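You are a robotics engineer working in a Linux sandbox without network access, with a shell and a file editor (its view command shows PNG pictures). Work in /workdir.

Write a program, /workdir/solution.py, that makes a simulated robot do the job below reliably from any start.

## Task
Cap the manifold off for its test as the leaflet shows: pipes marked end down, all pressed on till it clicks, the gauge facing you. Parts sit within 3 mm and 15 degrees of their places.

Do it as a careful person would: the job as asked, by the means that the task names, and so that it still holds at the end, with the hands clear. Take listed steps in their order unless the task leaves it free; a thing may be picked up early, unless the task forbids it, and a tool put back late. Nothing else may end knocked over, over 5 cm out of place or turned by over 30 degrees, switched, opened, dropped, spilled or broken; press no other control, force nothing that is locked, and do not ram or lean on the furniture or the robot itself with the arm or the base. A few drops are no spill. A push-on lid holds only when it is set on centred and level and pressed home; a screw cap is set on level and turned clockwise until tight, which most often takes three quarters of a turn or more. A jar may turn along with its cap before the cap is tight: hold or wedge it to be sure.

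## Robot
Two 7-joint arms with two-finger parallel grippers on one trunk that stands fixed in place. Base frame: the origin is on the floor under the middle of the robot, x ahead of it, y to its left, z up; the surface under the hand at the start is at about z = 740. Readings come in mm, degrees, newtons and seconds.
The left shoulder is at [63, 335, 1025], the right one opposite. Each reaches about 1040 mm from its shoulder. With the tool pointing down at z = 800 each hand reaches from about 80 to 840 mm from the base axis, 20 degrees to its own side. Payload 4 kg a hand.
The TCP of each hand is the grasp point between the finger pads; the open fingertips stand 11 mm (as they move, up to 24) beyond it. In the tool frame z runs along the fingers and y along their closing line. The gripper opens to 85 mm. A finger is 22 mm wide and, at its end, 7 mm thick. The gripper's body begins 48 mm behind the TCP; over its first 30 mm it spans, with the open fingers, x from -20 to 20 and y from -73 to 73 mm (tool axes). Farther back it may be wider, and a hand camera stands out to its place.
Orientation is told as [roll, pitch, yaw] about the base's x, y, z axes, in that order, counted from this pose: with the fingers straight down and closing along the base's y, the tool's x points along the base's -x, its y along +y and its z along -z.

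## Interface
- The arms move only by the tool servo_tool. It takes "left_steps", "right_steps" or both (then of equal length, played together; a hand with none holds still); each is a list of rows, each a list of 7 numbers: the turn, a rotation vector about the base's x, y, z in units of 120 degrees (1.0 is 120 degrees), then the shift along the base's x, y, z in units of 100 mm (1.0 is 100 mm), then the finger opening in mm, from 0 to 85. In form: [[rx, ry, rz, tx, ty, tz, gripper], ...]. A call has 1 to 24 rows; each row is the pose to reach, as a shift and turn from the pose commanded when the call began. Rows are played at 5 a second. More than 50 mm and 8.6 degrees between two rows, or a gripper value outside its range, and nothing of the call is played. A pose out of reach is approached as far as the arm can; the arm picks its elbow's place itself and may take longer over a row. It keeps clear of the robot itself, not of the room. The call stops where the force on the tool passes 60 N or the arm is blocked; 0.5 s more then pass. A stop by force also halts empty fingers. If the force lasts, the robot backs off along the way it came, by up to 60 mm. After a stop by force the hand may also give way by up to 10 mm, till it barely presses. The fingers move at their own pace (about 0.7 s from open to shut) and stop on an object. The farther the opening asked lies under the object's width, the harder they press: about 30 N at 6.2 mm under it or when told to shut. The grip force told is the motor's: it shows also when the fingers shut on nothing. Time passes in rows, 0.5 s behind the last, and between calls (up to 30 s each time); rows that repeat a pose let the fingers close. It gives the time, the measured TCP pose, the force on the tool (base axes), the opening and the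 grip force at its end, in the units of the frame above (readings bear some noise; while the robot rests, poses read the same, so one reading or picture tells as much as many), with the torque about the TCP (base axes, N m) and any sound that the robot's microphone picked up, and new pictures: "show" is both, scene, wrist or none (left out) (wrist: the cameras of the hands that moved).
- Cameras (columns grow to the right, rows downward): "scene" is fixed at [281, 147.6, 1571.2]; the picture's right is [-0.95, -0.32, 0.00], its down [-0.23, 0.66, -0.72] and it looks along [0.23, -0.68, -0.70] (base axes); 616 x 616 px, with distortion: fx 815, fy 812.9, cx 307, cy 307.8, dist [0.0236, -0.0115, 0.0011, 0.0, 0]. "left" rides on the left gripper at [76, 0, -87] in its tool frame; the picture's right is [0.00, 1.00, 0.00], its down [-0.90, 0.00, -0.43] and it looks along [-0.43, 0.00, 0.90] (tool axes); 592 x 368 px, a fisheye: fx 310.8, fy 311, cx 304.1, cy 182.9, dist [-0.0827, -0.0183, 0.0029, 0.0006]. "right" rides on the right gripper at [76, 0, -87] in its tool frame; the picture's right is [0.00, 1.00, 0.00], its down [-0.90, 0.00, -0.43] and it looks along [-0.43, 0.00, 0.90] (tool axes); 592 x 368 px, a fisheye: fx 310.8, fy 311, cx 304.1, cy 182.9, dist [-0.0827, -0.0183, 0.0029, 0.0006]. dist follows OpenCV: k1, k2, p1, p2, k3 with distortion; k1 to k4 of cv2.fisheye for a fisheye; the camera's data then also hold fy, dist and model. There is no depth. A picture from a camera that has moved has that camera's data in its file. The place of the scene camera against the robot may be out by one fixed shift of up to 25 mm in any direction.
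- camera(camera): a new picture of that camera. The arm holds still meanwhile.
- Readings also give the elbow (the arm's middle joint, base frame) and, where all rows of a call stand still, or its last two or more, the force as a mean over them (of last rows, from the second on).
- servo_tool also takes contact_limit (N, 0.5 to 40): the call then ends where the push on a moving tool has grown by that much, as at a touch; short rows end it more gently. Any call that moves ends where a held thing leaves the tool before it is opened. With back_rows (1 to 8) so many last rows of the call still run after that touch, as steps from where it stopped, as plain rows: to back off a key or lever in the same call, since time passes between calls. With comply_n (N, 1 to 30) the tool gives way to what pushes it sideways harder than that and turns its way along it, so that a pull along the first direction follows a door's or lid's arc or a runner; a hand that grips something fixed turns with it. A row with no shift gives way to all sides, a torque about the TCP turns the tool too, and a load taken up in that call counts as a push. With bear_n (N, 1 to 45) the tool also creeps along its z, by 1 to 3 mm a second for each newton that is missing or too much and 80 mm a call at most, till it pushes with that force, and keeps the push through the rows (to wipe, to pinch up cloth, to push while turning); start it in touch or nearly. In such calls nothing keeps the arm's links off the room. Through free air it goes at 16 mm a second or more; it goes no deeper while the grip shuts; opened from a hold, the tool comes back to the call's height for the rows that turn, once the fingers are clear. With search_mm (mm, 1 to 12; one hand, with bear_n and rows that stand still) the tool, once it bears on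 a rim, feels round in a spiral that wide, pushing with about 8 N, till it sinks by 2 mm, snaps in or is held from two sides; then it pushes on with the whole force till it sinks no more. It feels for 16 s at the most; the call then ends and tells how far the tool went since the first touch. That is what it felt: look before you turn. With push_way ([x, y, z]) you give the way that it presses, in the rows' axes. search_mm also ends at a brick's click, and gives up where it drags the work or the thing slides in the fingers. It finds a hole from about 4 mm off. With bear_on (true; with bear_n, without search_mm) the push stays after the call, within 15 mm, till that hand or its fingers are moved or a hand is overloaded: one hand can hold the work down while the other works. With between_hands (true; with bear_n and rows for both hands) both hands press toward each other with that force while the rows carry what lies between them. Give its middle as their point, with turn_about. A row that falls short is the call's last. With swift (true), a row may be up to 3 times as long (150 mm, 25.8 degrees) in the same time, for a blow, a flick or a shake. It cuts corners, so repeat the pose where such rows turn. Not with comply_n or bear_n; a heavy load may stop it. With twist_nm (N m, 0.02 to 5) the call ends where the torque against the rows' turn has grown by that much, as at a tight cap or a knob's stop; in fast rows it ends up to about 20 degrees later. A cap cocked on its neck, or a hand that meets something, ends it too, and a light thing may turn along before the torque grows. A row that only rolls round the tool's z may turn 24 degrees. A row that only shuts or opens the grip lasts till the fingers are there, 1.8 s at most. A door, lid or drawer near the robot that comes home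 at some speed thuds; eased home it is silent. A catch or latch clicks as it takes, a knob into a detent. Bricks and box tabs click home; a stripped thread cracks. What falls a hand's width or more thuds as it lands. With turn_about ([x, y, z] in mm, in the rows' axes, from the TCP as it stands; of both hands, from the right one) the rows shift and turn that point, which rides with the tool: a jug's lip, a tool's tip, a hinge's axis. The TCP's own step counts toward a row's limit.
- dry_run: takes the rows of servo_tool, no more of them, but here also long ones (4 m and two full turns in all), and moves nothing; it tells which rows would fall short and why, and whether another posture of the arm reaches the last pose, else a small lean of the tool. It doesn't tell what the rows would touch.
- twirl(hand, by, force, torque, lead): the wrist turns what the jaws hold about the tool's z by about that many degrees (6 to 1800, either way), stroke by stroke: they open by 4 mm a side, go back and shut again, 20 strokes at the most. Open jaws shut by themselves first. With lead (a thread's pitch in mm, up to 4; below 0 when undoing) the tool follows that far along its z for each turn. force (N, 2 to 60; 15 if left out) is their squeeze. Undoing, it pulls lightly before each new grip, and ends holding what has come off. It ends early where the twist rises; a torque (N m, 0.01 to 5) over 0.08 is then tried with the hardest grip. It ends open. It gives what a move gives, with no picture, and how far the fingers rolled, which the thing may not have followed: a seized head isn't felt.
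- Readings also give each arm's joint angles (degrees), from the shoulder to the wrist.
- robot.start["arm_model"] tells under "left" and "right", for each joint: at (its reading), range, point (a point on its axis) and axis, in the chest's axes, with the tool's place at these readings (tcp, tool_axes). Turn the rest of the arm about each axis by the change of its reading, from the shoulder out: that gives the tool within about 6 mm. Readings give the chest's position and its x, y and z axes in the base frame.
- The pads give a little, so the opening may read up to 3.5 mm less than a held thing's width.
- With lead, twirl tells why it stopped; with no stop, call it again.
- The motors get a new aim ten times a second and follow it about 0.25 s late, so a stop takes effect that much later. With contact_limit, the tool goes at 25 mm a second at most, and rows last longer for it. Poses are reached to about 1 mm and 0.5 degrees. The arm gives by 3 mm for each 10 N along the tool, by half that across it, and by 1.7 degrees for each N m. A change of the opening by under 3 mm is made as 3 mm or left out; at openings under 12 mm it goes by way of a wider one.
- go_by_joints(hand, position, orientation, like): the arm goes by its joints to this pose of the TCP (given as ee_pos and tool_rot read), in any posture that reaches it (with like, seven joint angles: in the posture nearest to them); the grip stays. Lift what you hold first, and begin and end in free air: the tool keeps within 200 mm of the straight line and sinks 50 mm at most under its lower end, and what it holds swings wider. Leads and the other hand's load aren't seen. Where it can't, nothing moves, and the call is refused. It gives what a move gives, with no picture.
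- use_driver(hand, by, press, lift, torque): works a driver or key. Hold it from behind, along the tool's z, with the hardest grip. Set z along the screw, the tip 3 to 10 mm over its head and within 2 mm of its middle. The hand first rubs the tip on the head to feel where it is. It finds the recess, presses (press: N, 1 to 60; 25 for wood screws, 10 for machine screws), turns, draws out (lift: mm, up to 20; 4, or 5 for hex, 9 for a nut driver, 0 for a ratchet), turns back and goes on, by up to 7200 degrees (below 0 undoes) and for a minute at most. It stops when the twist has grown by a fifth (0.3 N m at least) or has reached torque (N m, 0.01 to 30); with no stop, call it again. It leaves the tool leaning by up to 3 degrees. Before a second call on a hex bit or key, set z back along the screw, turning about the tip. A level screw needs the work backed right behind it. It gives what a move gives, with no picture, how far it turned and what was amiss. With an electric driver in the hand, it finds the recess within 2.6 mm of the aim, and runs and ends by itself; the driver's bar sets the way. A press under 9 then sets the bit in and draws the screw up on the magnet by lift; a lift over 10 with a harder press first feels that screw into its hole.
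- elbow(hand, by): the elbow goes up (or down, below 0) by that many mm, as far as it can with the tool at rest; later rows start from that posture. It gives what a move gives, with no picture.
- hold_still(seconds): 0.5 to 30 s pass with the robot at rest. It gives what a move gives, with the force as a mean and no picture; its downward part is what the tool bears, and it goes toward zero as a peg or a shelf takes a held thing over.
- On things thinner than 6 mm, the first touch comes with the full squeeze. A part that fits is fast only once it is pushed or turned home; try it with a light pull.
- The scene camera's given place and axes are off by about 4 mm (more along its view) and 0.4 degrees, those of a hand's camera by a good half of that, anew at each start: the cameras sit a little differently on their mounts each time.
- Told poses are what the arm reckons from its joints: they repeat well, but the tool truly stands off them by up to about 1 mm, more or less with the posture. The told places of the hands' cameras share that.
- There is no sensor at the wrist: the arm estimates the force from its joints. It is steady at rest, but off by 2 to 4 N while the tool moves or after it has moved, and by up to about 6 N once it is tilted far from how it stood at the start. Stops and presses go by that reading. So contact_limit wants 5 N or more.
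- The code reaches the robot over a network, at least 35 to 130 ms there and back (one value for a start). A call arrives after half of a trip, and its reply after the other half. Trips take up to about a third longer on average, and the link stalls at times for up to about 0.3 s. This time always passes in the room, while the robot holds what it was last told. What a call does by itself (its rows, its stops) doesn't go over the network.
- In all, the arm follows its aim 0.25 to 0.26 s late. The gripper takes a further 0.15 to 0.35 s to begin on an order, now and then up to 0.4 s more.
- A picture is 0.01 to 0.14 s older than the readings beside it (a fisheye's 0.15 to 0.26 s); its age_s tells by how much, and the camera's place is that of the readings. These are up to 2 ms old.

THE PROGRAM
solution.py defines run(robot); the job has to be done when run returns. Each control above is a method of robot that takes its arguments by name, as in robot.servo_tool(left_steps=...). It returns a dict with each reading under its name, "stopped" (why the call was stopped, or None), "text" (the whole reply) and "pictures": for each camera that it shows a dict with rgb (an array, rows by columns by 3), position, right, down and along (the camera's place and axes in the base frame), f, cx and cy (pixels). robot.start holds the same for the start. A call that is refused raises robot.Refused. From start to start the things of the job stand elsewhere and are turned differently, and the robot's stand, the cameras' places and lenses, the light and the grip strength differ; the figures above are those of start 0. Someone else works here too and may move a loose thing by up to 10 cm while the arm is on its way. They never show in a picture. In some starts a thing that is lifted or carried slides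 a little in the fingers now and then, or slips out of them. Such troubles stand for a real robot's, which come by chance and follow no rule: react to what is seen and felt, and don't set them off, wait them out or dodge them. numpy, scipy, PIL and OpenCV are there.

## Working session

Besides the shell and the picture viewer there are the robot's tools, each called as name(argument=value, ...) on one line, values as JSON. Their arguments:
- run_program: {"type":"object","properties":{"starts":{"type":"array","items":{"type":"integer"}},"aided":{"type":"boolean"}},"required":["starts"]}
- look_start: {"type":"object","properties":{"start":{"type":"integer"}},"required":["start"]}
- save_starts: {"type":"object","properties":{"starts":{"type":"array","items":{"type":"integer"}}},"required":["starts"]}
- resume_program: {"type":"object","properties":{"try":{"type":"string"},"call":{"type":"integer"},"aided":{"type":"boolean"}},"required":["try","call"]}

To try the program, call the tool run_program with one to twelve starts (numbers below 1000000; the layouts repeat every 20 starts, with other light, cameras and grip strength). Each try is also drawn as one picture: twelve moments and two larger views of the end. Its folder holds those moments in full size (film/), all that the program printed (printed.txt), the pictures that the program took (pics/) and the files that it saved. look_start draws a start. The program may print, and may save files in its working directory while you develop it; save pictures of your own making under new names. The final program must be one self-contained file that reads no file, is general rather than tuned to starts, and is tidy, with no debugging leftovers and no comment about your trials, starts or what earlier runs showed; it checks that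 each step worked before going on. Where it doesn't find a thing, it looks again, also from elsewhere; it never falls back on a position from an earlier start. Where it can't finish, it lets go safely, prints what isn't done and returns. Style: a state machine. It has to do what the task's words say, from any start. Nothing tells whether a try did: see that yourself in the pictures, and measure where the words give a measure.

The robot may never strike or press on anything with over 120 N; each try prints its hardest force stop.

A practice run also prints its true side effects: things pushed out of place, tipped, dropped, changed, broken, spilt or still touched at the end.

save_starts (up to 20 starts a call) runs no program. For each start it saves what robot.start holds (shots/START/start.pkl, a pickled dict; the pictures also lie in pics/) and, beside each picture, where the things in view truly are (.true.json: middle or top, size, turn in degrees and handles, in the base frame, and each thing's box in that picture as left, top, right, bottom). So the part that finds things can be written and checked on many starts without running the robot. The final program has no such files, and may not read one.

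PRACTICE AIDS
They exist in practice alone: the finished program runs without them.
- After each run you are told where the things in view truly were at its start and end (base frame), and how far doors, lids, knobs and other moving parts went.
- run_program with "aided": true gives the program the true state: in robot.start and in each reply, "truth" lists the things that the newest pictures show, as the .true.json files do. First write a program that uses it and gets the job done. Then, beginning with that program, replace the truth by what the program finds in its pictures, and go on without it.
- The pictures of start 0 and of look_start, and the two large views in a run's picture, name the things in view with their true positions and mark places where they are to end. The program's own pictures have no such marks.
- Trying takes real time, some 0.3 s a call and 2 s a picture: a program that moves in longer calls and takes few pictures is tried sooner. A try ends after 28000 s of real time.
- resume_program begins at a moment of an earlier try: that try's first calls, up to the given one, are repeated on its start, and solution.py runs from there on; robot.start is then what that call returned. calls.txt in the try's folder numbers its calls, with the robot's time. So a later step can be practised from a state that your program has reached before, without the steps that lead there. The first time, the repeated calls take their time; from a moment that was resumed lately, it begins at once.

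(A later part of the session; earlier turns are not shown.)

View /workdir/v/a.png

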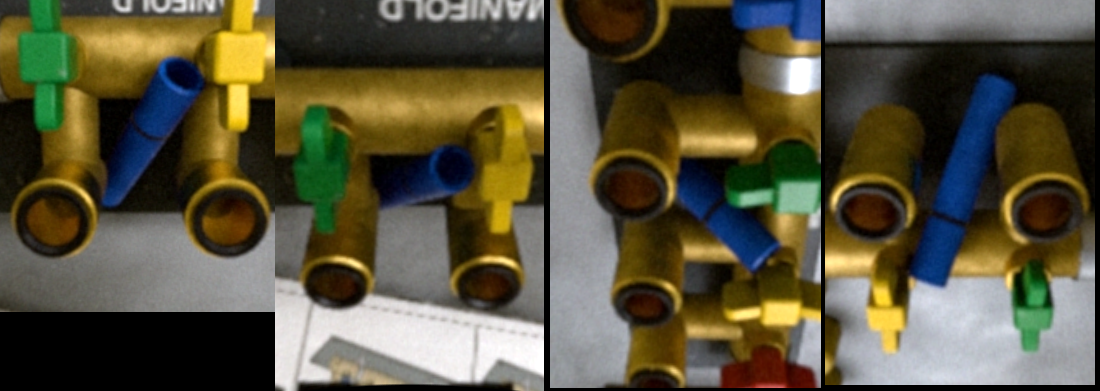

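```bash
cd /workdir; ls; cat build.sh; wc -l src/*; cat src/a_geometry.py src/b_solids.py src/c_models.py
```

```text
brief.py
build.sh
colstat.py
dev.py
devhook.py
exp1.py
geo.py
harness.py
mont.py
mounts.pkl
pics
rp.py
runs
seg.sh
shots
solution.py
sounds.py
src
start0
states.py
t1.py
t10.py
t11.py
t12.py
t13.py
t14.py
t15.py
t2.py
t3.py
t4.py
t5.py
t6.py
t7.py
t8.py
t9.py
v
vt.py
#!/bin/bash
cd /workdir; cat src/[a-y]_*.py > solution.py
[ "$1" = dev ] && cat devhook.py $2 >> solution.py
python3 -c "import ast;ast.parse(open('solution.py').read())"; wc -l solution.py
   74 src/a_geometry.py
   45 src/b_solids.py
  134 src/c_models.py
  318 src/d_vision.py
  145 src/e_world.py
  132 src/f_arm.py
  138 src/g_plan.py
  343 src/h_job.py
 1329 total
"""Caps a manifold off for its pressure test, as its leaflet shows.

The right hand fits the valve handles, pipes, liners, stop ends and the gauge, in that order.
Everything is found with the hand's camera, by laying simple solid models over its pictures.
The job is a state machine (class Job). Units are mm, degrees and newtons; poses are 4 x 4.
"""
import re
from dataclasses import dataclass
from functools import lru_cache
from itertools import islice, product

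import cv2
import numpy as np
from scipy.optimize import least_squares
from scipy.spatial.transform import Rotation

# ---------------------------------------------------------------------------------- poses

X, Y, Z = np.eye(3)


def pose(position=(0, 0, 0), turn=(0, 0, 0)):
    """The pose with this position and rotation vector."""
    result = np.eye(4)
    result[:3, :3] = cv2.Rodrigues(np.radians(np.asarray(turn, float)))[0]
    result[:3, 3] = position
    return result


def shift(x=0, y=0, z=0):
    return pose((x, y, z))


def turn(axis, angle):
    return pose(turn=axis * angle)


def placed(frame, position):
    """The same orientation at another position."""
    result = frame.copy()
    result[:3, 3] = position
    return result


def apply(frame, points):
    return np.asarray(points, float) @ frame[:3, :3].T + frame[:3, 3]


def inverse(frame):
    return np.linalg.inv(frame)


def turn_between(start, end):
    """The rotation vector, in base axes, that leads from one orientation to another."""
    return Rotation.from_matrix(end[:3, :3] @ start[:3, :3].T).as_rotvec(degrees=True)


def heading(vector):
    return np.degrees(np.arctan2(vector[1], vector[0]))


def lean(frame):
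    """The angle between a frame's z axis and straight up."""
    return np.degrees(np.arccos(np.clip(frame[2, 2], -1, 1)))


def length(vector):
    return float(np.linalg.norm(vector))


def ramp(value, low, high):
    return np.clip((value - low) / (high - low), 0, 1)


# --------------------------------------------------------------------------------- shapes

class Solid:
    """A box, or a cylinder about one of its axes, that shows one look in a picture.

    A flat solid is one that things stand on or in, and that hides nothing.
    """

    def __init__(self, look, centre, size, axis=None, flat=False):
        self.look, self.axis, self.flat = look, axis, flat
        self.centre, self.half = np.array(centre, float), np.array(size, float) / 2
        if axis is None:
            unit = np.array([(x, y, z) for x in (-1, 0, 1) for y in (-1, 0, 1) for z in (-1, 1)])
        else:
            angles = np.linspace(0, 2 * np.pi, 20, endpoint=False)
            unit = np.array([(end, np.cos(a), np.sin(a)) for end in (-1, 1) for a in angles])
            unit = np.roll(unit, axis, axis=1)
        self.corners = self.centre + unit * self.half

    def distance(self, points):
        """The signed distance of each point from the surface."""
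        offset = np.abs(points - self.centre)
        if self.axis is None:
            outside = offset - self.half
        else:
            along, one, other = np.roll([0, 1, 2], -self.axis)
            radial = np.hypot(offset[:, one], offset[:, other]) - self.half[one]
            outside = np.column_stack([offset[:, along] - self.half[along], radial])
        return np.linalg.norm(np.maximum(outside, 0), axis=1) + np.minimum(outside.max(1), 0)


def rod(look, diameter, start, end, axis=2, at=(0, 0, 0)):
    """A cylinder that runs from start to end along an axis, through the point at."""
    centre, size = list(at), [diameter] * 3
    centre[axis], size[axis] = (start + end) / 2, abs(end - start)
    return Solid(look, centre, size, axis)


def socket(at=(0, 0, 0)):
    """The mouth of a push-fit socket; at is the middle of its top."""
    top = at[2]
    return [rod("brass", 26, top - 14, top - 2, at=at), rod("collar", 22, top - 2, top, at=at),
            rod("brass", 15.4, top - 0.9, top - 0.9, at=at)]


OUTLET_COLOURS = ("red", "yellow", "green", "blue")  # from the gauge's port on, as in the leaflet
OUTLETS = [(50, y, 78.5) for y in (56, 1, -54, -109)]  # the manifold's frame lies on the bench,
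SPINDLES = [(0, y, 71) for _, y, _ in OUTLETS]         # under its bar, with y along it
PORT = (0, 112, 77.5)
MOUTHS = np.array(OUTLETS + [PORT], float)
DIAL = (0, 0, 17)  # in the gauge's frame


def manifold_solids():
    bar = (0, 0, 42)
    joints = (-128, -82, -27, 28, 84, 128)
    solids = [rod("brass", 30, start, end, axis=1, at=bar) for start, end in zip(joints, joints[1:])]
    solids += [Solid("plate", (20.5, -2.5, 2), (110, 319, 4), flat=True),
               rod("brass", 26, 42, 64, at=PORT), *socket(PORT)]
    for end in (-1, 1):
        solids += [rod("brass", 37, 128 * end, 143 * end, axis=1, at=bar),
                   Solid(None, (0, 83 * end, 20), (26, 12, 32))]
    for outlet, spindle in zip(OUTLETS, SPINDLES):
        solids += [*socket(outlet), rod("brass", 26, 30, 64.5, at=outlet),
                   rod("brass", 20, 12, 38, axis=0, at=(0, outlet[1], 42)),
                   rod("brass", 20, 55, 61, at=spindle), rod("brass", 9, 61, 71, at=spindle)]
    return solids


def solids_of(kind, colour):
    """A thing's shape. A part's frame lies in its middle, with z up when it stands upright."""
    if kind == "handle":
        return [Solid(colour, (0, 0, -0.25), (13.6, 13.6, 19.5)), Solid(colour, (0, 0, 3), (41, 6.2, 12))]
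    if kind == "pipe":
        return [rod(colour, 15, -42.5, 42.5)]
    if kind == "liner":
        return [rod("white", 15, 9.5, 11.5), rod(None, 11, -11.5, 9.5), rod("hole", 7, 11.5, 11.5)]
    if kind == "stop end":
        return [rod("brass", 26, -12, 12.5), rod("brass", 22, 12.5, 14.5),
                rod("black", 22, -14.5, -12), rod(None, 15, -14.5, -14.5)]
    if kind == "gauge":  # it faces along -x
        return [rod("black", 49, -7, 12, axis=0, at=DIAL), rod(None, 50, -12, -7, axis=0, at=DIAL),
                rod("light", 43, -12, -12, axis=0, at=DIAL), rod("brass", 15, -42, -8)]
    if kind == "manifold":
        return manifold_solids()
    if kind == "socket":
        return socket()
    if kind == "rack":
        return [Solid("wood", (0, 0, 7), (200, 88, 14), flat=True)]
    if kind == "block":
        return [Solid("wood", (0, 0, 10), (40, 40, 20), flat=True)]
    raise ValueError(kind)


def rests_of(kind):
    """The ways a thing can lie still, upright first, each at all the headings that differ."""
    def headings(tilt, span, step):
        return [turn(Z, angle) @ tilt for angle in np.arange(-span / 2, span / 2, step)]

    upright, inverted, lying = np.eye(4), turn(X, 180), turn(X, 90)
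    if kind == "handle":
        return [headings(upright, 180, 15), headings(inverted, 180, 15), headings(lying, 360, 15)]
    if kind == "pipe":
        return [[upright], headings(lying, 180, 10)]
    if kind in ("liner", "stop end"):
        return [[upright], [inverted], headings(lying, 180, 15), headings(turn(X, -90), 180, 15)]
    if kind == "gauge":
        return [headings(tilt, 360, 15) for tilt in (upright, turn(Y, 90), turn(Y, -90), turn(X, 73), turn(X, -73))]
    return [headings(upright, 360 if kind == "manifold" else 180, 10)]


class Body:
    """A thing in the room: its shape, and its frame if it is known where it is."""

    def __init__(self, kind, colour=None, frame=None):
        self.kind, self.colour, self.frame = kind, colour, frame
        self.solids = solids_of(kind, colour)
        self.corners = np.vstack([solid.corners for solid in self.solids])
        self.radius = np.linalg.norm(self.corners, axis=1).max()

    def __str__(self):
        return f"{self.colour} {self.kind}" if self.colour else self.kind

    @property
    def position(self):
        return self.frame[:3, 3]

    def bottom(self, frame):
        return apply(frame, self.corners)[:, 2].min()

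    def top(self, frame):
        return apply(frame, self.corners)[:, 2].max()

    def distance(self, points, limit=30):
        """The least distance of the points from this body, up to a limit."""
        local = apply(inverse(self.frame), points)
        near = (local > self.corners.min(0) - limit) & (local < self.corners.max(0) + limit)
        local = local[near.all(1)]
        return min(limit, *(solid.distance(local).min() for solid in self.solids)) if len(local) else limit


def loft(*sections):
    """Points all over a shape given by its cross-sections (z, x from, x to, y from, y to)."""
    points = []
    for first, second in zip(sections, sections[1:]):
        spacing = 4 if first[0] > -30 else 10
        for z, x0, x1, y0, y1 in np.linspace(first, second, 2 + int(abs(first[0] - second[0]) / spacing)):
            xs, ys = (np.linspace(a, b, 2 + int(abs(b - a) / spacing)) for a, b in ((x0, x1), (y0, y1)))
            points += [(x, y, z) for x in xs for y in (y0, y1)] + [(x, y, z) for x in (x0, x1) for y in ys]
    return np.array(points)


def fingertip(opening):
    """How far the fingertips stand beyond the tool's point."""
    return np.interp(opening, (0, 30, 50, 70, 85), (24, 23.5, 21, 16.5, 11))


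@lru_cache(maxsize=None)
def finger_pieces(opening):
    """The fingers at this opening as convex clouds of points, in the tool's frame."""
    tip, inner = fingertip(opening), opening / 2
    pad = loft((tip, -11, 11, inner, inner + 7), (tip - 36, -11, 11, inner, inner + 9))
    link = loft((tip - 36, -14, 14, inner + 3, inner + 12), (tip - 51, -15, 15, inner + 3, inner + 31),
                (-70, -20, 20, 8, min(73, inner + 55)), (-90, -20, 20, 8, 66))
    return [piece * (1, side, 1) for piece in (pad, link) for side in (1, -1)]


PALM = loft((-48, -20, 20, -20, 20), (-78, -22, 22, -30, 30), (-84, -36, 36, -36, 36),
            (-150, -40, 40, -40, 40), (-300, -44, 44, -44, 44))
ATTACHMENTS = np.vstack([loft((-72, 70, 85, -20, 20), (-90, 40, 102, -20, 20), (-118, 40, 95, -20, 20)),
                         loft((-125, 40, 90, -30, 30), (-190, 40, 90, -30, 30)),
                         loft((-74, -62, -36, -20, 20), (-128, -62, -36, -20, 20))])


@lru_cache(maxsize=None)
def hand_points(opening):
    return np.vstack([*finger_pieces(opening), PALM, ATTACHMENTS])
```

```bash
cd /workdir; cat src/d_vision.py src/e_world.py
```

```text
# --------------------------------------------------------------------------------- vision

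# A colour's hue, the spread of that, and how much tint it needs where it is dark.
HUES = {"red": (3, 17, 0.35), "yellow": (52, 11, 0.5), "green": (130, 52, 0.15), "blue": (222, 38, 0.25),
        "brass": (42, 30, 0.7), "wood": (30, 10, 0.7)}
CONFUSED = {"brass": ("yellow", "wood"), "yellow": ("brass",), "wood": ("brass",), "black": ("plate",),
            "white": ("light",)}
PLAIN = {"collar": "brass", "plate": "brass", "light": "black", "hole": "white"}  # only not that look


def alike(look, other):
    return look not in PLAIN and (look == other or other in CONFUSED.get(look, ()))


def colour_balance(rgb):
    """The colour cast and the brightness of the grey bench, which fills most of a picture."""
    pixels = rgb[(rgb.mean(2) > 45) & (rgb.max(2) < 245)].astype(float)
    grey = pixels.mean(1, keepdims=True)
    return np.median(pixels / grey, axis=0), np.median(grey)


def fill(canvas, spots, value=1):
    hull = cv2.convexHull((np.clip(spots, -8000, 8000) * 16).astype(np.int32))
    cv2.fillConvexPoly(canvas, hull, value, shift=4)


def grown(mask, by):
    return cv2.dilate(mask.astype(np.uint8), np.ones((2 * int(by) + 1,) * 2, np.uint8)) > 0


class Picture:
    """A picture of the hand's fisheye camera, and what its pixels look like.

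    mount is the camera's true pose in the frame of its told pose.
    """

    def __init__(self, data, tool, opening, balance, mount):
        axes = Rotation.from_matrix(np.array([data["right"], data["down"], data["along"]]).T)
        self.told = pose(data["position"], axes.as_rotvec(degrees=True))
        self.camera = self.told @ mount
        self.focal = np.array([data["f"], data["fy"]])
        self.centre = np.array([data["cx"], data["cy"]])
        self.distortion = np.array([*data["dist"][::-1], 1.0])
        cast, self.brightness = balance
        self.rgb = (data["rgb"] / cast).astype(np.float32)
        self.glare = data["rgb"][..., :2].min(2) > 240
        self.looks = {}
        rows, columns = np.indices(self.rgb.shape[:2])
        lens = np.hypot(columns - self.centre[0], rows - self.centre[1]) < 0.48 * self.rgb.shape[1]
        fingers = np.zeros(lens.shape, np.uint8)
        for piece in finger_pieces(round(opening)):
            fill(fingers, self.project(apply(tool, piece[piece[:, 2] > -72])))
        self.usable = (lens & ~grown(fingers, 6)).astype(np.float32)

    @property
    def eye(self):
        return self.camera[:3, 3]

    def project(self, points):
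        local = apply(inverse(self.camera), points)
        radius = np.hypot(local[..., 0], local[..., 1]) + 1e-9
        angle = np.minimum(np.arctan2(radius, local[..., 2]), 1.4)
        bent = angle * np.polyval(self.distortion, angle ** 2)
        return local[..., :2] * (bent / radius)[..., None] * self.focal + self.centre

    def ray(self, pixel):
        offset = (np.asarray(pixel) - self.centre) / self.focal
        angle = bent = length(offset) + 1e-9
        for _ in range(15):
            angle = bent / np.polyval(self.distortion, angle ** 2)
        return self.camera[:3, :3] @ [*(offset / bent * np.sin(angle)), np.cos(angle)]

    def point_at(self, ray, height):
        return self.eye + ray * (height - self.eye[2]) / min(ray[2], -1e-3)

    def shows(self, point):
        column, row = self.project(point).round().astype(int)
        return 0 <= row < self.usable.shape[0] and 0 <= column < self.usable.shape[1] and self.usable[row, column] > 0

    def overlooks(self, point):
        """Whether the point is in view, near and well below the camera."""
        towards = point - self.eye
        return self.shows(point) and -towards[2] > 0.65 * length(towards) and length(towards) < 420

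    def look(self, name):
        """For each pixel, from 0 to 1, how well it agrees with this look."""
        if name not in self.looks:
            self.looks[name] = self.classify(name).astype(np.float32)
        return self.looks[name]

    def classify(self, name):
        high, low = self.rgb.max(2), self.rgb.min(2)
        if name in HUES:
            middle, spread, need = HUES[name]
            hue = cv2.cvtColor(self.rgb, cv2.COLOR_RGB2HSV)[..., 0]
            tint = (high - low) / ((1 - need) * high + need * self.brightness)
            match = ramp(np.abs((hue - middle + 180) % 360 - 180), 1.3 * spread, 0.7 * spread) * ramp(tint, 0.08, 0.5)
            return np.maximum(match, 0.6 * self.glare) if name == "brass" else match
        if name == "black":
            return ramp(high / self.brightness, 0.55, 0.2)
        if name == "white":
            around = cv2.medianBlur(np.clip(low, 0, 255).astype(np.uint8), 61).astype(np.float32)
            return ramp((low - around) / np.maximum(1.5 * self.brightness - around, 30), 0.1, 0.9)
        return 1 - self.look(PLAIN[name])

    def blobs(self, body, others, height):
        """Rays to the patches that have the body's look and size and belong to no known thing."""
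        rays = []
        for look in {solid.look for solid in body.solids if solid is body.solids[0] or solid.look in HUES}:
            known = np.zeros(self.usable.shape, np.uint8)
            for other in others:
                for solid in other.solids:
                    if alike(look, solid.look):
                        fill(known, self.project(apply(other.frame, solid.corners)))
            patches = (self.look(look) * self.usable > 0.62) & ~grown(known, 3)
            _, _, stats, middles = cv2.connectedComponentsWithStats(patches.astype(np.uint8))
            for pixels, middle in zip(stats[1:, cv2.CC_STAT_AREA], middles[1:]):
                ray = self.ray(middle)
                area = pixels * (length(self.point_at(ray, height) - self.eye) / self.focal[0]) ** 2
                if pixels > 15 and ray[2] < -0.55 and 0.06 < area / body.radius ** 2 < 7:
                    rays.append(ray)
        return rays


class Window:
    """The surroundings of a body in a picture, seen anew as by a pinhole camera aimed at it.

    Each pixel holds, for each look of the body, what is gained by covering it with that look.
    Pixels that other things hide, or could be mistaken in, count for nothing. What lies
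    below floor is hidden in a holder.
    """

    def __init__(self, picture, body, frame, others, pixel=0.3, margin=10, floor=-np.inf):
        self.picture, self.body, self.pixel, self.floor = picture, body, pixel, floor
        corners = apply(frame, body.corners)
        ahead = corners.mean(0) - picture.eye
        self.range = length(ahead)
        across = np.cross(picture.camera[:3, 1], ahead)
        axes = np.column_stack([across, np.cross(ahead, across), ahead])
        self.axes = axes / np.linalg.norm(axes, axis=0)
        self.focal, self.origin = self.range / pixel, np.zeros(2)
        spots = self.project(corners)
        self.origin = spots.min(0) - margin / pixel
        self.size = tuple(np.minimum(np.ptp(spots, axis=0) + 2 * margin / pixel, 900).astype(int)[::-1])
        grid = np.indices(self.size)[::-1].transpose(1, 2, 0)
        self.source = picture.project(picture.eye + self.ray(grid)).astype(np.float32)
        self.looks = sorted({solid.look for solid in body.solids} - {None})
        self.main = self.looks.index(body.solids[0].look)
        self.weights = [self.sample(picture.usable) * ~mask for mask in self.masks(others)]
        self.matches = [self.sample(picture.look(look)) for look in self.looks]
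        self.gains = [(2 * match - (2 if look in PLAIN else 1)) * weight
                      for look, match, weight in zip(self.looks, self.matches, self.weights)]

    def sample(self, image):
        return cv2.remap(image, self.source, None, cv2.INTER_LINEAR)

    def project(self, points):
        local = (points - self.picture.eye) @ self.axes
        return self.focal * local[..., :2] / np.maximum(local[..., 2:], 20) - self.origin

    def ray(self, spots):
        return np.append((spots + self.origin) / self.focal, np.ones_like(spots[..., :1]), -1) @ self.axes.T

    def masks(self, others):
        masks = [np.zeros(self.size, np.uint8) for _ in self.looks]
        for other in others:
            for solid in other.solids:
                nearer = length(apply(other.frame, solid.centre) - self.picture.eye) < self.range
                spots = self.project(apply(other.frame, solid.corners))
                for look, mask in zip(self.looks, masks):
                    if (nearer and not solid.flat) or alike(look, solid.look):
                        fill(mask, spots)
        return [grown(mask, 2 / self.pixel) for mask in masks]

    def draw(self, frame):
        """The body at this pose: each pixel holds its look's number, counted from 1."""
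        canvas = np.zeros(self.size, np.uint8)
        eye = (self.picture.eye - frame[:3, 3]) @ frame[:3, :3]
        for solid in sorted(self.body.solids, key=lambda solid: (not solid.flat, -length(solid.centre - eye))):
            corners = apply(frame, solid.corners)
            corners[:, 2] = np.maximum(corners[:, 2], self.floor)
            fill(canvas, self.project(corners), self.looks.index(solid.look) + 1 if solid.look else 255)
        return canvas

    def score(self, frame):
        canvas = self.draw(frame)
        return sum(float(gain[canvas == number].sum()) for number, gain in enumerate(self.gains, 1))

    def border(self, canvas):
        return grown(canvas, 4 / self.pixel) & ~grown(canvas, 1.5 / self.pixel)

    def slide(self, frame):
        """The pose at the same height and orientation that stands out best, and its score."""
        canvas = self.draw(frame)
        if not canvas.any():
            return frame, -np.inf
        stencils = np.array([canvas == number + 1 for number in range(len(self.looks))], np.float32)
        border = self.border(canvas)
        stencils[self.main] -= 0.5 * border
        left, top, width, height = cv2.boundingRect((canvas + border).astype(np.uint8))
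        scores = sum(cv2.matchTemplate(gain, stencil[top:top + height, left:left + width], cv2.TM_CCORR)
                     for gain, stencil in zip(self.gains, stencils))
        _, score, _, best = cv2.minMaxLoc(scores)
        spot = self.project(frame[:3, 3]) + best - (left, top)
        return placed(frame, self.picture.point_at(self.ray(spot), frame[2, 3])), score - 0.5 * border.sum()

    def tally(self, frame):
        """Pixels drawn, in view and matching: for each look, then for the main look round the body."""
        canvas = self.draw(frame)
        regions = [(canvas == index + 1, index) for index in range(len(self.looks))] + [(self.border(canvas), self.main)]
        return np.array([(region.sum(), self.weights[index][region].sum(),
                          (self.matches[index] * self.weights[index])[region].sum()) for region, index in regions])


@dataclass
class Agreement:
    seen: float
    match: float
    spill: float

    @property
    def quality(self):
        return self.match - self.spill if self.seen > 0.5 else 0


def agreement(windows, frame):
    """The shares of the body that are in view and that match, and of its border that look like it."""
    tally = sum(window.tally(frame) for window in windows)
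    drawn, seen, matched = tally[:-1].T
    telling = seen > 0.1 * seen.sum()
    if not telling.any():
        return Agreement(0, 0, 1)
    return Agreement(seen.sum() / drawn.sum(), (matched[telling] / seen[telling]).min(),
                     (tally[-1, 2] + 1) / (tally[-1, 1] + 1))


SHIFTS, TURNS = np.eye(6)[:3], 2 * np.eye(6)[3:]
ON_BENCH = [SHIFTS[0], SHIFTS[1], TURNS[2]]


def refine(windows, frame, ways, step=2.0):
    """Moves a pose along the given ways (shift, turn) till the body covers its looks best."""
    ways = np.array(ways, float)

    def moved(amounts):
        change = amounts @ ways
        return placed(pose(turn=change[3:]) @ frame, frame[:3, 3] + change[:3])

    def total(amounts):
        return sum(window.score(moved(amounts)) for window in windows)

    amounts = np.zeros(len(ways))
    best = total(amounts)
    for _ in range(60):
        before = amounts
        for change in np.eye(len(ways)) * step:
            for trial in (amounts + change, amounts - change):
                score = total(trial)
                if score > best:
                    best, amounts = score, trial
                    break
        if amounts is before:
            step /= 2
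            if step < windows[0].pixel / 3:
                break
    return moved(amounts), best


def marked_end(pictures, frame):
    """Which end of a pipe has the dark ring: 1 for its frame's top, -1 for its bottom, 0 if unclear."""
    def ring_depth(picture, height):
        angles = np.radians(heading(apply(inverse(frame), picture.eye)) + np.arange(-40, 41, 10))
        points = apply(frame, [[(7.5 * np.cos(a), 7.5 * np.sin(a), height + along) for a in angles]
                               for along in np.arange(-8, 8.1, 0.5)])
        if not (picture.shows(points[0, 4]) and picture.shows(points[-1, 4])):
            return 0
        spots = picture.project(points).astype(np.float32)
        profile = cv2.remap(picture.rgb.max(2), spots, None, cv2.INTER_LINEAR).mean(1)
        return 1 - profile[8:-8].min() / max(min(profile[:4].mean(), profile[-4:].mean()), 1)

    top, bottom = (max(ring_depth(picture, height) for picture in pictures) for height in (19, -19))
    return np.sign(top - bottom) if abs(top - bottom) > 0.12 else 0


def calibrate(pictures, manifold):
    """The camera's mount and the manifold's frame that best explain the sockets in the pictures."""
    mouth, sightings = Body("socket"), []
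    for picture in pictures:
        for place in MOUTHS:
            frame = manifold @ shift(*place)
            if picture.overlooks(frame[:3, 3]):
                frame, _ = Window(picture, mouth, frame, [], 0.5, 8).slide(frame)
                window = Window(picture, mouth, frame, [], 0.25, 4)
                frame, _ = refine([window], frame, SHIFTS[:2], step=1)
                found = agreement([window], frame)
                if found.seen > 0.95 and found.match > 0.5:
                    sightings.append((picture.told, place, apply(inverse(picture.camera), frame[:3, 3])))

    def unpack(values):
        return pose(values[:3], values[3:6]), manifold @ pose(values[6:9], Z * values[9])

    def misses(values):
        mount, frame = unpack(values)
        rows = []
        for told, place, seen in sightings:
            expected = apply(inverse(told @ mount) @ frame, place)
            rows.append(seen * length(expected) / length(seen) - expected)
        return np.array(rows)

    def weighed(values):
        return np.concatenate([misses(values).ravel() / 0.25, values[:3] / 2, values[3:6] / 0.25, values[8:9] / 0.15])

    if len(sightings) < 2 * len(pictures):
        return None
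    values = least_squares(weighed, np.zeros(10), loss="soft_l1").x
    return unpack(values) if np.median(np.linalg.norm(misses(values), axis=1)) < 0.8 else None


# ---------------------------------------------------------------------------------- world

BENCH = 740
HOLE_FLOOR = 6  # how far above the bench a part stands in the rack or the block
GOOD, POOR = 0.55, 0.3  # agreement between a body and its pictures
ROUND = ("pipe", "liner", "stop end")


class World:
    """What is known of the bench and the things on it."""

    def __init__(self):
        self.bench = BENCH
        self.manifold, self.rack, self.block = Body("manifold"), Body("rack"), Body("block")
        self.parts = [Body("gauge")]
        self.parts += [Body(kind, colour) for kind in ("handle", "pipe") for colour in OUTLET_COLOURS]
        self.parts += [Body(kind) for kind in ("liner", "stop end") for _ in OUTLETS]
        self.seated = []
        self.decoys = []  # (name, position) where something merely looked like a part

    def others(self, body=None):
        bodies = [self.manifold, self.rack, self.block, *self.parts]
        return [other for other in bodies if other is not body and other.frame is not None]

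    def loose(self):
        return [part for part in self.parts if part not in self.seated]

    def support(self, point, body=None):
        """The height of whatever is there to stand on at this point."""
        height = self.bench
        for other in self.others(body):
            local = apply(inverse(other.frame), point)
            for solid in other.solids:
                if solid.flat and (np.abs(local - solid.centre) < solid.half)[:2].all():
                    height = max(height, other.position[2] + 2 * solid.half[2])
        return height

    def resting(self, body, frame):
        """The same pose, raised or lowered till the body rests there."""
        level = self.support(frame[:3, 3], body)
        if lean(frame) < 10 and body.kind in ("pipe", "liner", "gauge"):
            level = min(level, self.bench + HOLE_FLOOR)
        return shift(z=level - body.bottom(frame)) @ frame

    def window(self, picture, body, frame, pixel=0.3, margin=10):
        floor = self.support(frame[:3, 3], body) if lean(frame) < 10 else -np.inf
        return Window(picture, body, frame, self.others(body), pixel, margin, floor)

    def agreement(self, pictures, body, frame):
        return agreement([self.window(picture, body, frame, 0.5, 6) for picture in pictures], frame)

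    def guesses(self, picture, body, ray, any_way):
        """For each way of resting, the pose near this ray that the picture favours; the best first."""
        def on_ray(frame):
            frame = self.resting(body, placed(frame, picture.point_at(ray, self.bench + 10)))
            return self.resting(body, placed(frame, picture.point_at(ray, frame[2, 3])))

        pixel = np.clip(body.radius / 40, 0.7, 3)
        window = self.window(picture, body, on_ray(np.eye(4)), pixel, body.radius + 10)
        best = [max((window.slide(on_ray(frame)) for frame in headings), key=lambda found: found[1])
                for headings in rests_of(body.kind)[:None if any_way else 1]]
        return [self.resting(body, frame) for frame, _ in sorted(best, key=lambda found: -found[1])]

    def seek(self, picture, body, any_way=False, least=GOOD):
        """The pose where the picture shows this body best, or None."""
        best = None
        for ray in picture.blobs(body, self.others(body), self.bench + 10):
            frame = self.guesses(picture, body, ray, any_way)[0]
            if self.plausible(picture, body, frame[:3, 3], any_way):
                window = self.window(picture, body, frame, np.clip(body.radius / 60, 0.5, 2), 8)
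                frame, _ = refine([window], frame, ON_BENCH)
                quality = agreement([window], frame).quality
                if quality > least:
                    best, least = frame, quality
        return best

    def plausible(self, picture, body, point, anywhere):
        """Whether the body can be at this point; unless it has strayed, it is with the rest of the kit."""
        if any(name == str(body) and length((point - decoy)[:2]) < 20 for name, decoy in self.decoys):
            return False
        if body is self.manifold:
            return True
        if not picture.overlooks(point) or self.ground(point) > self.bench + 60:
            return False
        if body.kind in ("pipe", "liner"):
            return anywhere or self.support(point) > self.bench + HOLE_FLOOR
        return anywhere or length(point - self.manifold.position) < 330

    def update(self, picture):
        """Forgets the loose parts that have left their places, and seeks those that are missing."""
        for part in self.loose():
            if part.frame is not None and picture.overlooks(part.position):
                found = self.agreement([picture], part, part.frame)
                if found.seen > 0.7 and found.match < POOR:
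                    part.frame = None
        absent = set()
        for body in [self.rack, *self.loose()]:
            if body.frame is None and str(body) not in absent:
                body.frame = self.seek(picture, body)
                if body.frame is None:
                    absent.add(str(body))
                elif body.kind == "gauge" and self.block.frame is None:
                    self.block.frame = placed(self.manifold.frame, (*body.position[:2], self.bench))
                    body.frame = self.resting(body, body.frame)

    def fit(self, pictures, body, frame, ways):
        """The pose near this one that explains the pictures best, and its score."""
        return refine([self.window(picture, body, frame) for picture in pictures], frame, ways)

    def examine(self, pictures, body, any_way):
        """The body's pose from close pictures, the first from above; None if it is not there."""
        ray = body.position - pictures[0].eye
        fits = [self.fit(pictures, body, guess, ON_BENCH) for guess in self.guesses(pictures[0], body, ray, any_way)]
        frame, score = max(fits, key=lambda fit: fit[1])
        if any_way:
            propped = [self.fit(pictures, body, guess, [*SHIFTS, *TURNS]) for guess, _ in [*fits, (body.frame, 0)]]
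            free, free_score = max(propped, key=lambda fit: fit[1])
            if free_score > score + 0.12 * abs(score):
                frame = free
        if body.kind in ROUND and lean(frame) < 1:
            frame = shift(*frame[:3, 3])
        return frame if self.agreement(pictures, body, frame).quality > (POOR if any_way else GOOD) else None

    def ground(self, points):
        """The height of the bench under each point, with the leaflet that leans behind the manifold."""
        x, y, _ = apply(inverse(self.manifold.frame), points).T
        return self.bench + np.where(y > -300, np.clip(1.7 * (x - 112), 0, 265), 0) + 500 * (y < -540)

    def clearance(self, points, without=None):
        """The least distance of the points from the things on the bench."""
        return min(body.distance(points) for body in self.others(without))

    def headroom(self, clouds):
        """For each cloud of points, how far it must rise to pass well over everything."""
        corners = [apply(body.frame, solid.corners) for body in self.others() for solid in body.solids]
        low, high = np.array([(each.min(0) - 12, each.max(0) + 12) for each in corners]).transpose(1, 0, 2)
        rises = []
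        for points in clouds:
            over = ((points[:, None, :2] > low[:, :2]) & (points[:, None, :2] < high[:, :2])).all(2)
            unknown = np.linalg.norm((points - self.manifold.position)[:, :2], axis=1) > 380
            level = np.maximum(np.where(over, high[:, 2], 0).max(1), self.ground(points) + np.where(unknown, 110, 35))
            rises.append((level + 6 - points[:, 2]).max())
        return np.array(rises)
```

```bash
cd /workdir; cat src/f_arm.py src/g_plan.py
```

```text
# ------------------------------------------------------------------------------------ arm

DOWN = turn(Y, 180)  # the tool with its fingers straight down
CAMERA = np.array([76, 0, -87])  # in the tool's frame
SHOULDER = np.array([63, -335, 1025])
BRISK, CAREFUL, CREEP = 40, 16, 4  # mm a row
PICTURE = dict(rest=3, show="wrist")  # ends a move with a picture, taken at rest


class Slipped(Exception):
    """The part has left the fingers."""


class Blocked(Exception):
    """The arm has met something, or has not got where it was sent."""


def tool_pose(position, angles=(0, 0, 0)):
    return pose(position, Rotation.from_euler("xyz", angles, degrees=True).as_rotvec(degrees=True)) @ DOWN


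def angles_of(tool):
    """Roll, pitch and yaw, the last within the span that the wrist can turn through."""
    roll, pitch, yaw = Rotation.from_matrix((tool @ DOWN)[:3, :3]).as_euler("xyz", degrees=True)
    return np.array([roll, pitch, (yaw + 70) % 360 - 70])


def along(waypoints, pace):
    """Evenly spaced poses through the waypoints, from the first to the last."""
    values = np.array([(*point[:3, 3], *angles_of(point)) for point in waypoints])
    changes = np.diff(values, axis=0)
    effort = np.maximum(np.linalg.norm(changes[:, :3], axis=1) / pace, np.abs(changes[:, 3:]).sum(1) / 8)
    passed = np.cumsum([0, *effort + 1e-6])
    marks = np.linspace(0, passed[-1], 1 + int(np.ceil(passed[-1])))
    return [tool_pose(row[:3], row[3:]) for row in np.array([np.interp(marks, passed, each) for each in values.T]).T]


def viewpoint(point, height, slant=8, yaw=0):
    """The tool's pose from which the camera, so high above a point, sees it at this slant."""
    tool = tool_pose((0, 0, 0), (0, 0, yaw))
    eye = point + apply(turn(Z, yaw), (-height * np.tan(np.radians(slant)), 0, height))
    return placed(tool, eye - apply(tool, CAMERA))


def within_reach(tool):
    return 250 < length(apply(tool, (0, 0, -310)) - SHOULDER) < 725 and -60 <= angles_of(tool)[2] <= 280


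class Arm:
    """The right arm: its measured pose (tool), the pose last asked of it (aim), and its moves."""

    def __init__(self, robot):
        self.robot = robot
        self.grip = 85  # the opening asked for
        self.clicks = 0  # catches heard to take, less those heard to let go
        self.read(robot.start)
        self.aim = self.tool

    def read(self, reply):
        self.reply = reply
        self.tool = tool_pose(reply["right_ee_pos"], reply["right_tool_rot"])
        self.opening = reply["right_gripper_width"]

    def row(self, goal):
        return [*turn_between(self.aim, goal) / 120, *(goal - self.aim)[:3, 3] / 100, self.grip]

    def servo(self, poses, **options):
        """Plays one call's rows, and tells whether a touch that was asked for ended them."""
        self.read(self.robot.servo_tool(right_steps=[self.row(each) for each in poses], **options))
        goal, tool = poses[-1], self.tool
        position = np.where(np.abs(goal - tool)[:3, 3] < 1.6, goal[:3, 3], tool[:3, 3])
        self.aim = placed(goal if length(turn_between(goal, tool)) < 1.2 else tool, position)
        heard = " ".join(re.findall(r"heard: (.*)", self.reply["text"]))
        self.clicks += heard.count("snap") - heard.count("pop")
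        stopped = self.reply["stopped"]
        if stopped and "left the tool" in stopped:
            raise Slipped()
        if stopped and not {"contact_limit", "bear_n"} & set(options):
            raise Blocked(stopped)
        return bool(stopped)

    def follow(self, legs, pace=BRISK, rest=0, **options):
        """Goes along each leg, a list of waypoints, in turn, and rests at the end for so many rows."""
        poses = [self.aim]
        for leg in legs:
            poses += along([poses[-1], *leg], pace)[1:]
        poses = poses[1:] + poses[-1:] * rest
        while len(poses) > 22:
            if self.servo(poses[:19], **{key: options[key] for key in options if key != "show"}):
                return True
            poses = along([self.aim, poses[19]], 1.2 * pace)[1:] + poses[20:]
        return self.servo(poses, **options)

    def move(self, goal, pace=BRISK, **options):
        return self.follow([[goal]], pace, **options)

    def touch(self, goal, force=8):
        """Creeps to the goal, and tells whether something was met on the way."""
        return self.move(goal, CREEP, contact_limit=force)

    def settle(self, goal):
        """Goes to the goal as exactly as the arm can."""
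        for _ in range(3):
            self.move(goal, CAREFUL, rest=3)
            miss, tilt = length((self.tool - goal)[:3, 3]), length(turn_between(self.tool, goal))
            if miss < 0.75 and tilt < 0.6:
                return
            self.aim = self.tool
        if miss > 2.5 or tilt > 3:
            raise Blocked("the pose was not reached")

    def bear(self, force, rows, **options):
        self.servo([self.aim] * rows, bear_n=force, **options)

        self.grip = opening
        self.servo([self.aim] * 2)

    def can_reach(self, goal):
        row = np.array(self.row(goal))
        if abs(angles_of(goal)[2] - angles_of(self.aim)[2]) > 180:
            row[:3] *= 1 - 3 / length(row[:3])  # the long way round
        return "fall short" not in self.robot.dry_run(right_steps=[list(row)])["text"]

    def make_room(self, goal):
        """Draws the left hand aside if the right one is to come near it."""
        lack = goal[1, 3] + 180 - self.reply["left_ee_pos"][1]
        if lack > 0:
            steps = np.linspace(0, min(lack + 150, 500), 14)[1:]
            self.read(self.robot.servo_tool(left_steps=[[0, 0, 0, 0, step / 100, 0, 85] for step in steps]))


# ------------------------------------------------------------------------------- planning

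@dataclass(frozen=True)
class Fitting:
    """How a kind of part is held and seated."""
    width: float  # between the fingers
    tips: float  # the height of the fingertips in the part's frame
    home: float  # the height of its middle in the manifold's frame, once it is on
    depth: float  # how far it goes in or on
    short: float  # how far short of home the fingers let it go
    clicks: int  # as it goes home


FITTINGS = {"handle": Fitting(14, -7, 71.5, 9.5, 1, 1), "pipe": Fitting(15, 0, 98.7, 22, 3, 1),
            "liner": Fitting(15, 3, 131, 21.8, 10, 0), "stop end": Fitting(26, -11, 133.5, 23.5, 3, 1),
            "gauge": Fitting(49, -6, 98, 21.5, 3, 1)}

# Where else a part can be held: the closing line, the width along it and the point between the pads.
HOLDS = {"handle": [(Y, 14, (0, 0, 0)), (X, 41, (0, 0, 3)), (Z, 20, (0, 0, 0))],
         "pipe": [(X, 15, (0, 0, 0)), (X, 15, (0, 0, 20)), (X, 15, (0, 0, -20))],
         "liner": [(X, 15, (0, 0, 8)), (Z, 23, (0, 0, 0))],
         "stop end": [(X, 26, (0, 0, 0)), (Z, 29, (0, 0, 0))],
         "gauge": [(Y, 49, DIAL), (X, 24, DIAL)]}


@dataclass
class Grasp:
    tool: np.ndarray
    frame: np.ndarray  # the part's, turned as its symmetry allows
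    width: float
    opening: int  # on the way to and from the part

    @property
    def in_hand(self):
        return inverse(self.tool) @ self.frame

    def backed(self, by):
        return self.tool @ shift(z=-by)


def twins(part):
    """The frames that leave a part looking the same."""
    step = 15 if part.kind in ROUND else 180 if part.kind == "handle" else 360
    return [part.frame @ turn(Z, angle) for angle in range(0, 360, step)]


def above_ground(world, grasp):
    points = apply(grasp.tool, hand_points(round(grasp.width)))
    return (points[:, 2] - world.ground(points)).min() > 1


def is_clear(world, part, grasp, room):
    """Whether the open hand can get to the grasp from above, and close there."""
    if not (within_reach(grasp.tool) and above_ground(world, grasp)):
        return False
    way = [grasp.backed(by) for by in (0, 14, 28, 42)] + [shift(z=up) @ grasp.backed(42) for up in (25, 50, 80)]
    return all(world.clearance(apply(tool, hand_points(grasp.opening)), part) > room for tool in way)


def fitting_grasps(world, part):
    """The clear grasps from straight above with which an upright part can be fitted."""
    fitting = FITTINGS[part.kind]
    hold = shift(z=fitting.tips + fingertip(fitting.width)) @ DOWN
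    frames = sorted(twins(part), key=lambda frame: abs(angles_of(frame @ hold)[2])) if lean(part.frame) < 8 else []
    for spare, room in ((16, 3), (8, 2)):
        for frame in frames:
            grasp = Grasp(frame @ hold, frame, fitting.width, fitting.width + spare)
            if is_clear(world, part, grasp, room):
                yield grasp


def any_grasps(part):
    """Grasps of a part however it lies, the deep and the steep ones first."""
    rated = []
    for frame, (axis, width, point), side in product(twins(part), HOLDS[part.kind], (1, -1)):
        closing = side * frame[:3, :3] @ axis
        if abs(closing[2]) > 0.6:
            continue
        steep = tool_pose(apply(frame, point), (np.degrees(np.arcsin(closing[2])), 0, heading(closing) - 90))
        for tilt, depth, aside in product(range(-60, 61, 15), (12, 8, 5, 2), (0, 4, -4, 8, -8)):
            tool = steep @ turn(Y, tilt) @ shift(aside, 0, depth - fingertip(width))
            cost = abs(tilt) / 20 + 6 * abs(closing[2]) + 12 / depth + aside ** 2 / 16 + (axis is Z)
            rated.append((cost + abs(heading(closing) - 90) / 200, Grasp(tool, frame, width, width + 12)))
    return [grasp for _, grasp in sorted(rated, key=lambda pair: pair[0])]


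def free_spots(world, part):
    """Places on the bench in front of the manifold, the roomiest first."""
    spots = apply(world.manifold.frame, list(product(range(-230, -90, 26), range(-240, 180, 30), [0])))
    middle = apply(world.manifold.frame, (-150, 0, 0))

    def room(spot):
        free = min(body.distance(spot[None] + 15 * Z, 70) for body in world.others(part))
        return free - length(spot - middle) / 20

    return sorted(spots, key=room, reverse=True)[:12]


def placements(world, part, grasp, rest, spots):
    """The clear ways to set a held part down, resting like this, on one of the spots."""
    def set_down(frame, spot):
        frame = placed(frame, spot - Z * part.bottom(placed(frame, 0)))
        return Grasp(frame @ inverse(grasp.in_hand), frame, grasp.width, grasp.opening)

    first = set_down(rest, spots[0])
    if lean(first.tool @ DOWN) < 65 and above_ground(world, first):
        for spot, yaw in product(spots, (0, 45, -45, 90, 135, 180, 225, 270)):
            place = set_down(turn(Z, yaw - angles_of(first.tool)[2]) @ rest, spot)
            if is_clear(world, part, place, 8):
                yield place


def rests_by_merit(part):
    """Upright is best; a part that is upside down is laid on its side first."""
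    return sorted((headings[0] for headings in rests_of(part.kind)), key=lambda rest: round(lean(rest) / 90))


def righting_grasps(world, part):
    """The clear grasps after which a part can be set down in the open, those that right it first."""
    grasps, spots = any_grasps(part), free_spots(world, part)
    for rest, room in product(rests_by_merit(part), (4, 1.5)):
        for grasp in grasps:
            if (rest @ inverse(grasp.in_hand))[2, 2] < -0.42 and is_clear(world, part, grasp, room) \
                    and any(placements(world, part, grasp, rest, spots)):
                yield grasp


def route(world, start, goal, points):
    """Legs that take the points (in the tool's frame) up, across as low as is safe, and down."""
    poses = along([start, goal], 15)
    heights = np.array([each[2, 3] for each in poses])
    heights += np.maximum(world.headroom([apply(each, points) for each in poses]), 0)
    for _ in range(len(poses) ** 2):  # pulled taut
        heights[1:-1] = np.maximum(heights[1:-1], (heights[:-2] + heights[2:]) / 2)
    across = [placed(each, (*each[:2, 3], height)) for each, height in zip(poses, heights)]
    return [across[:1], across[1:], [goal]]
```

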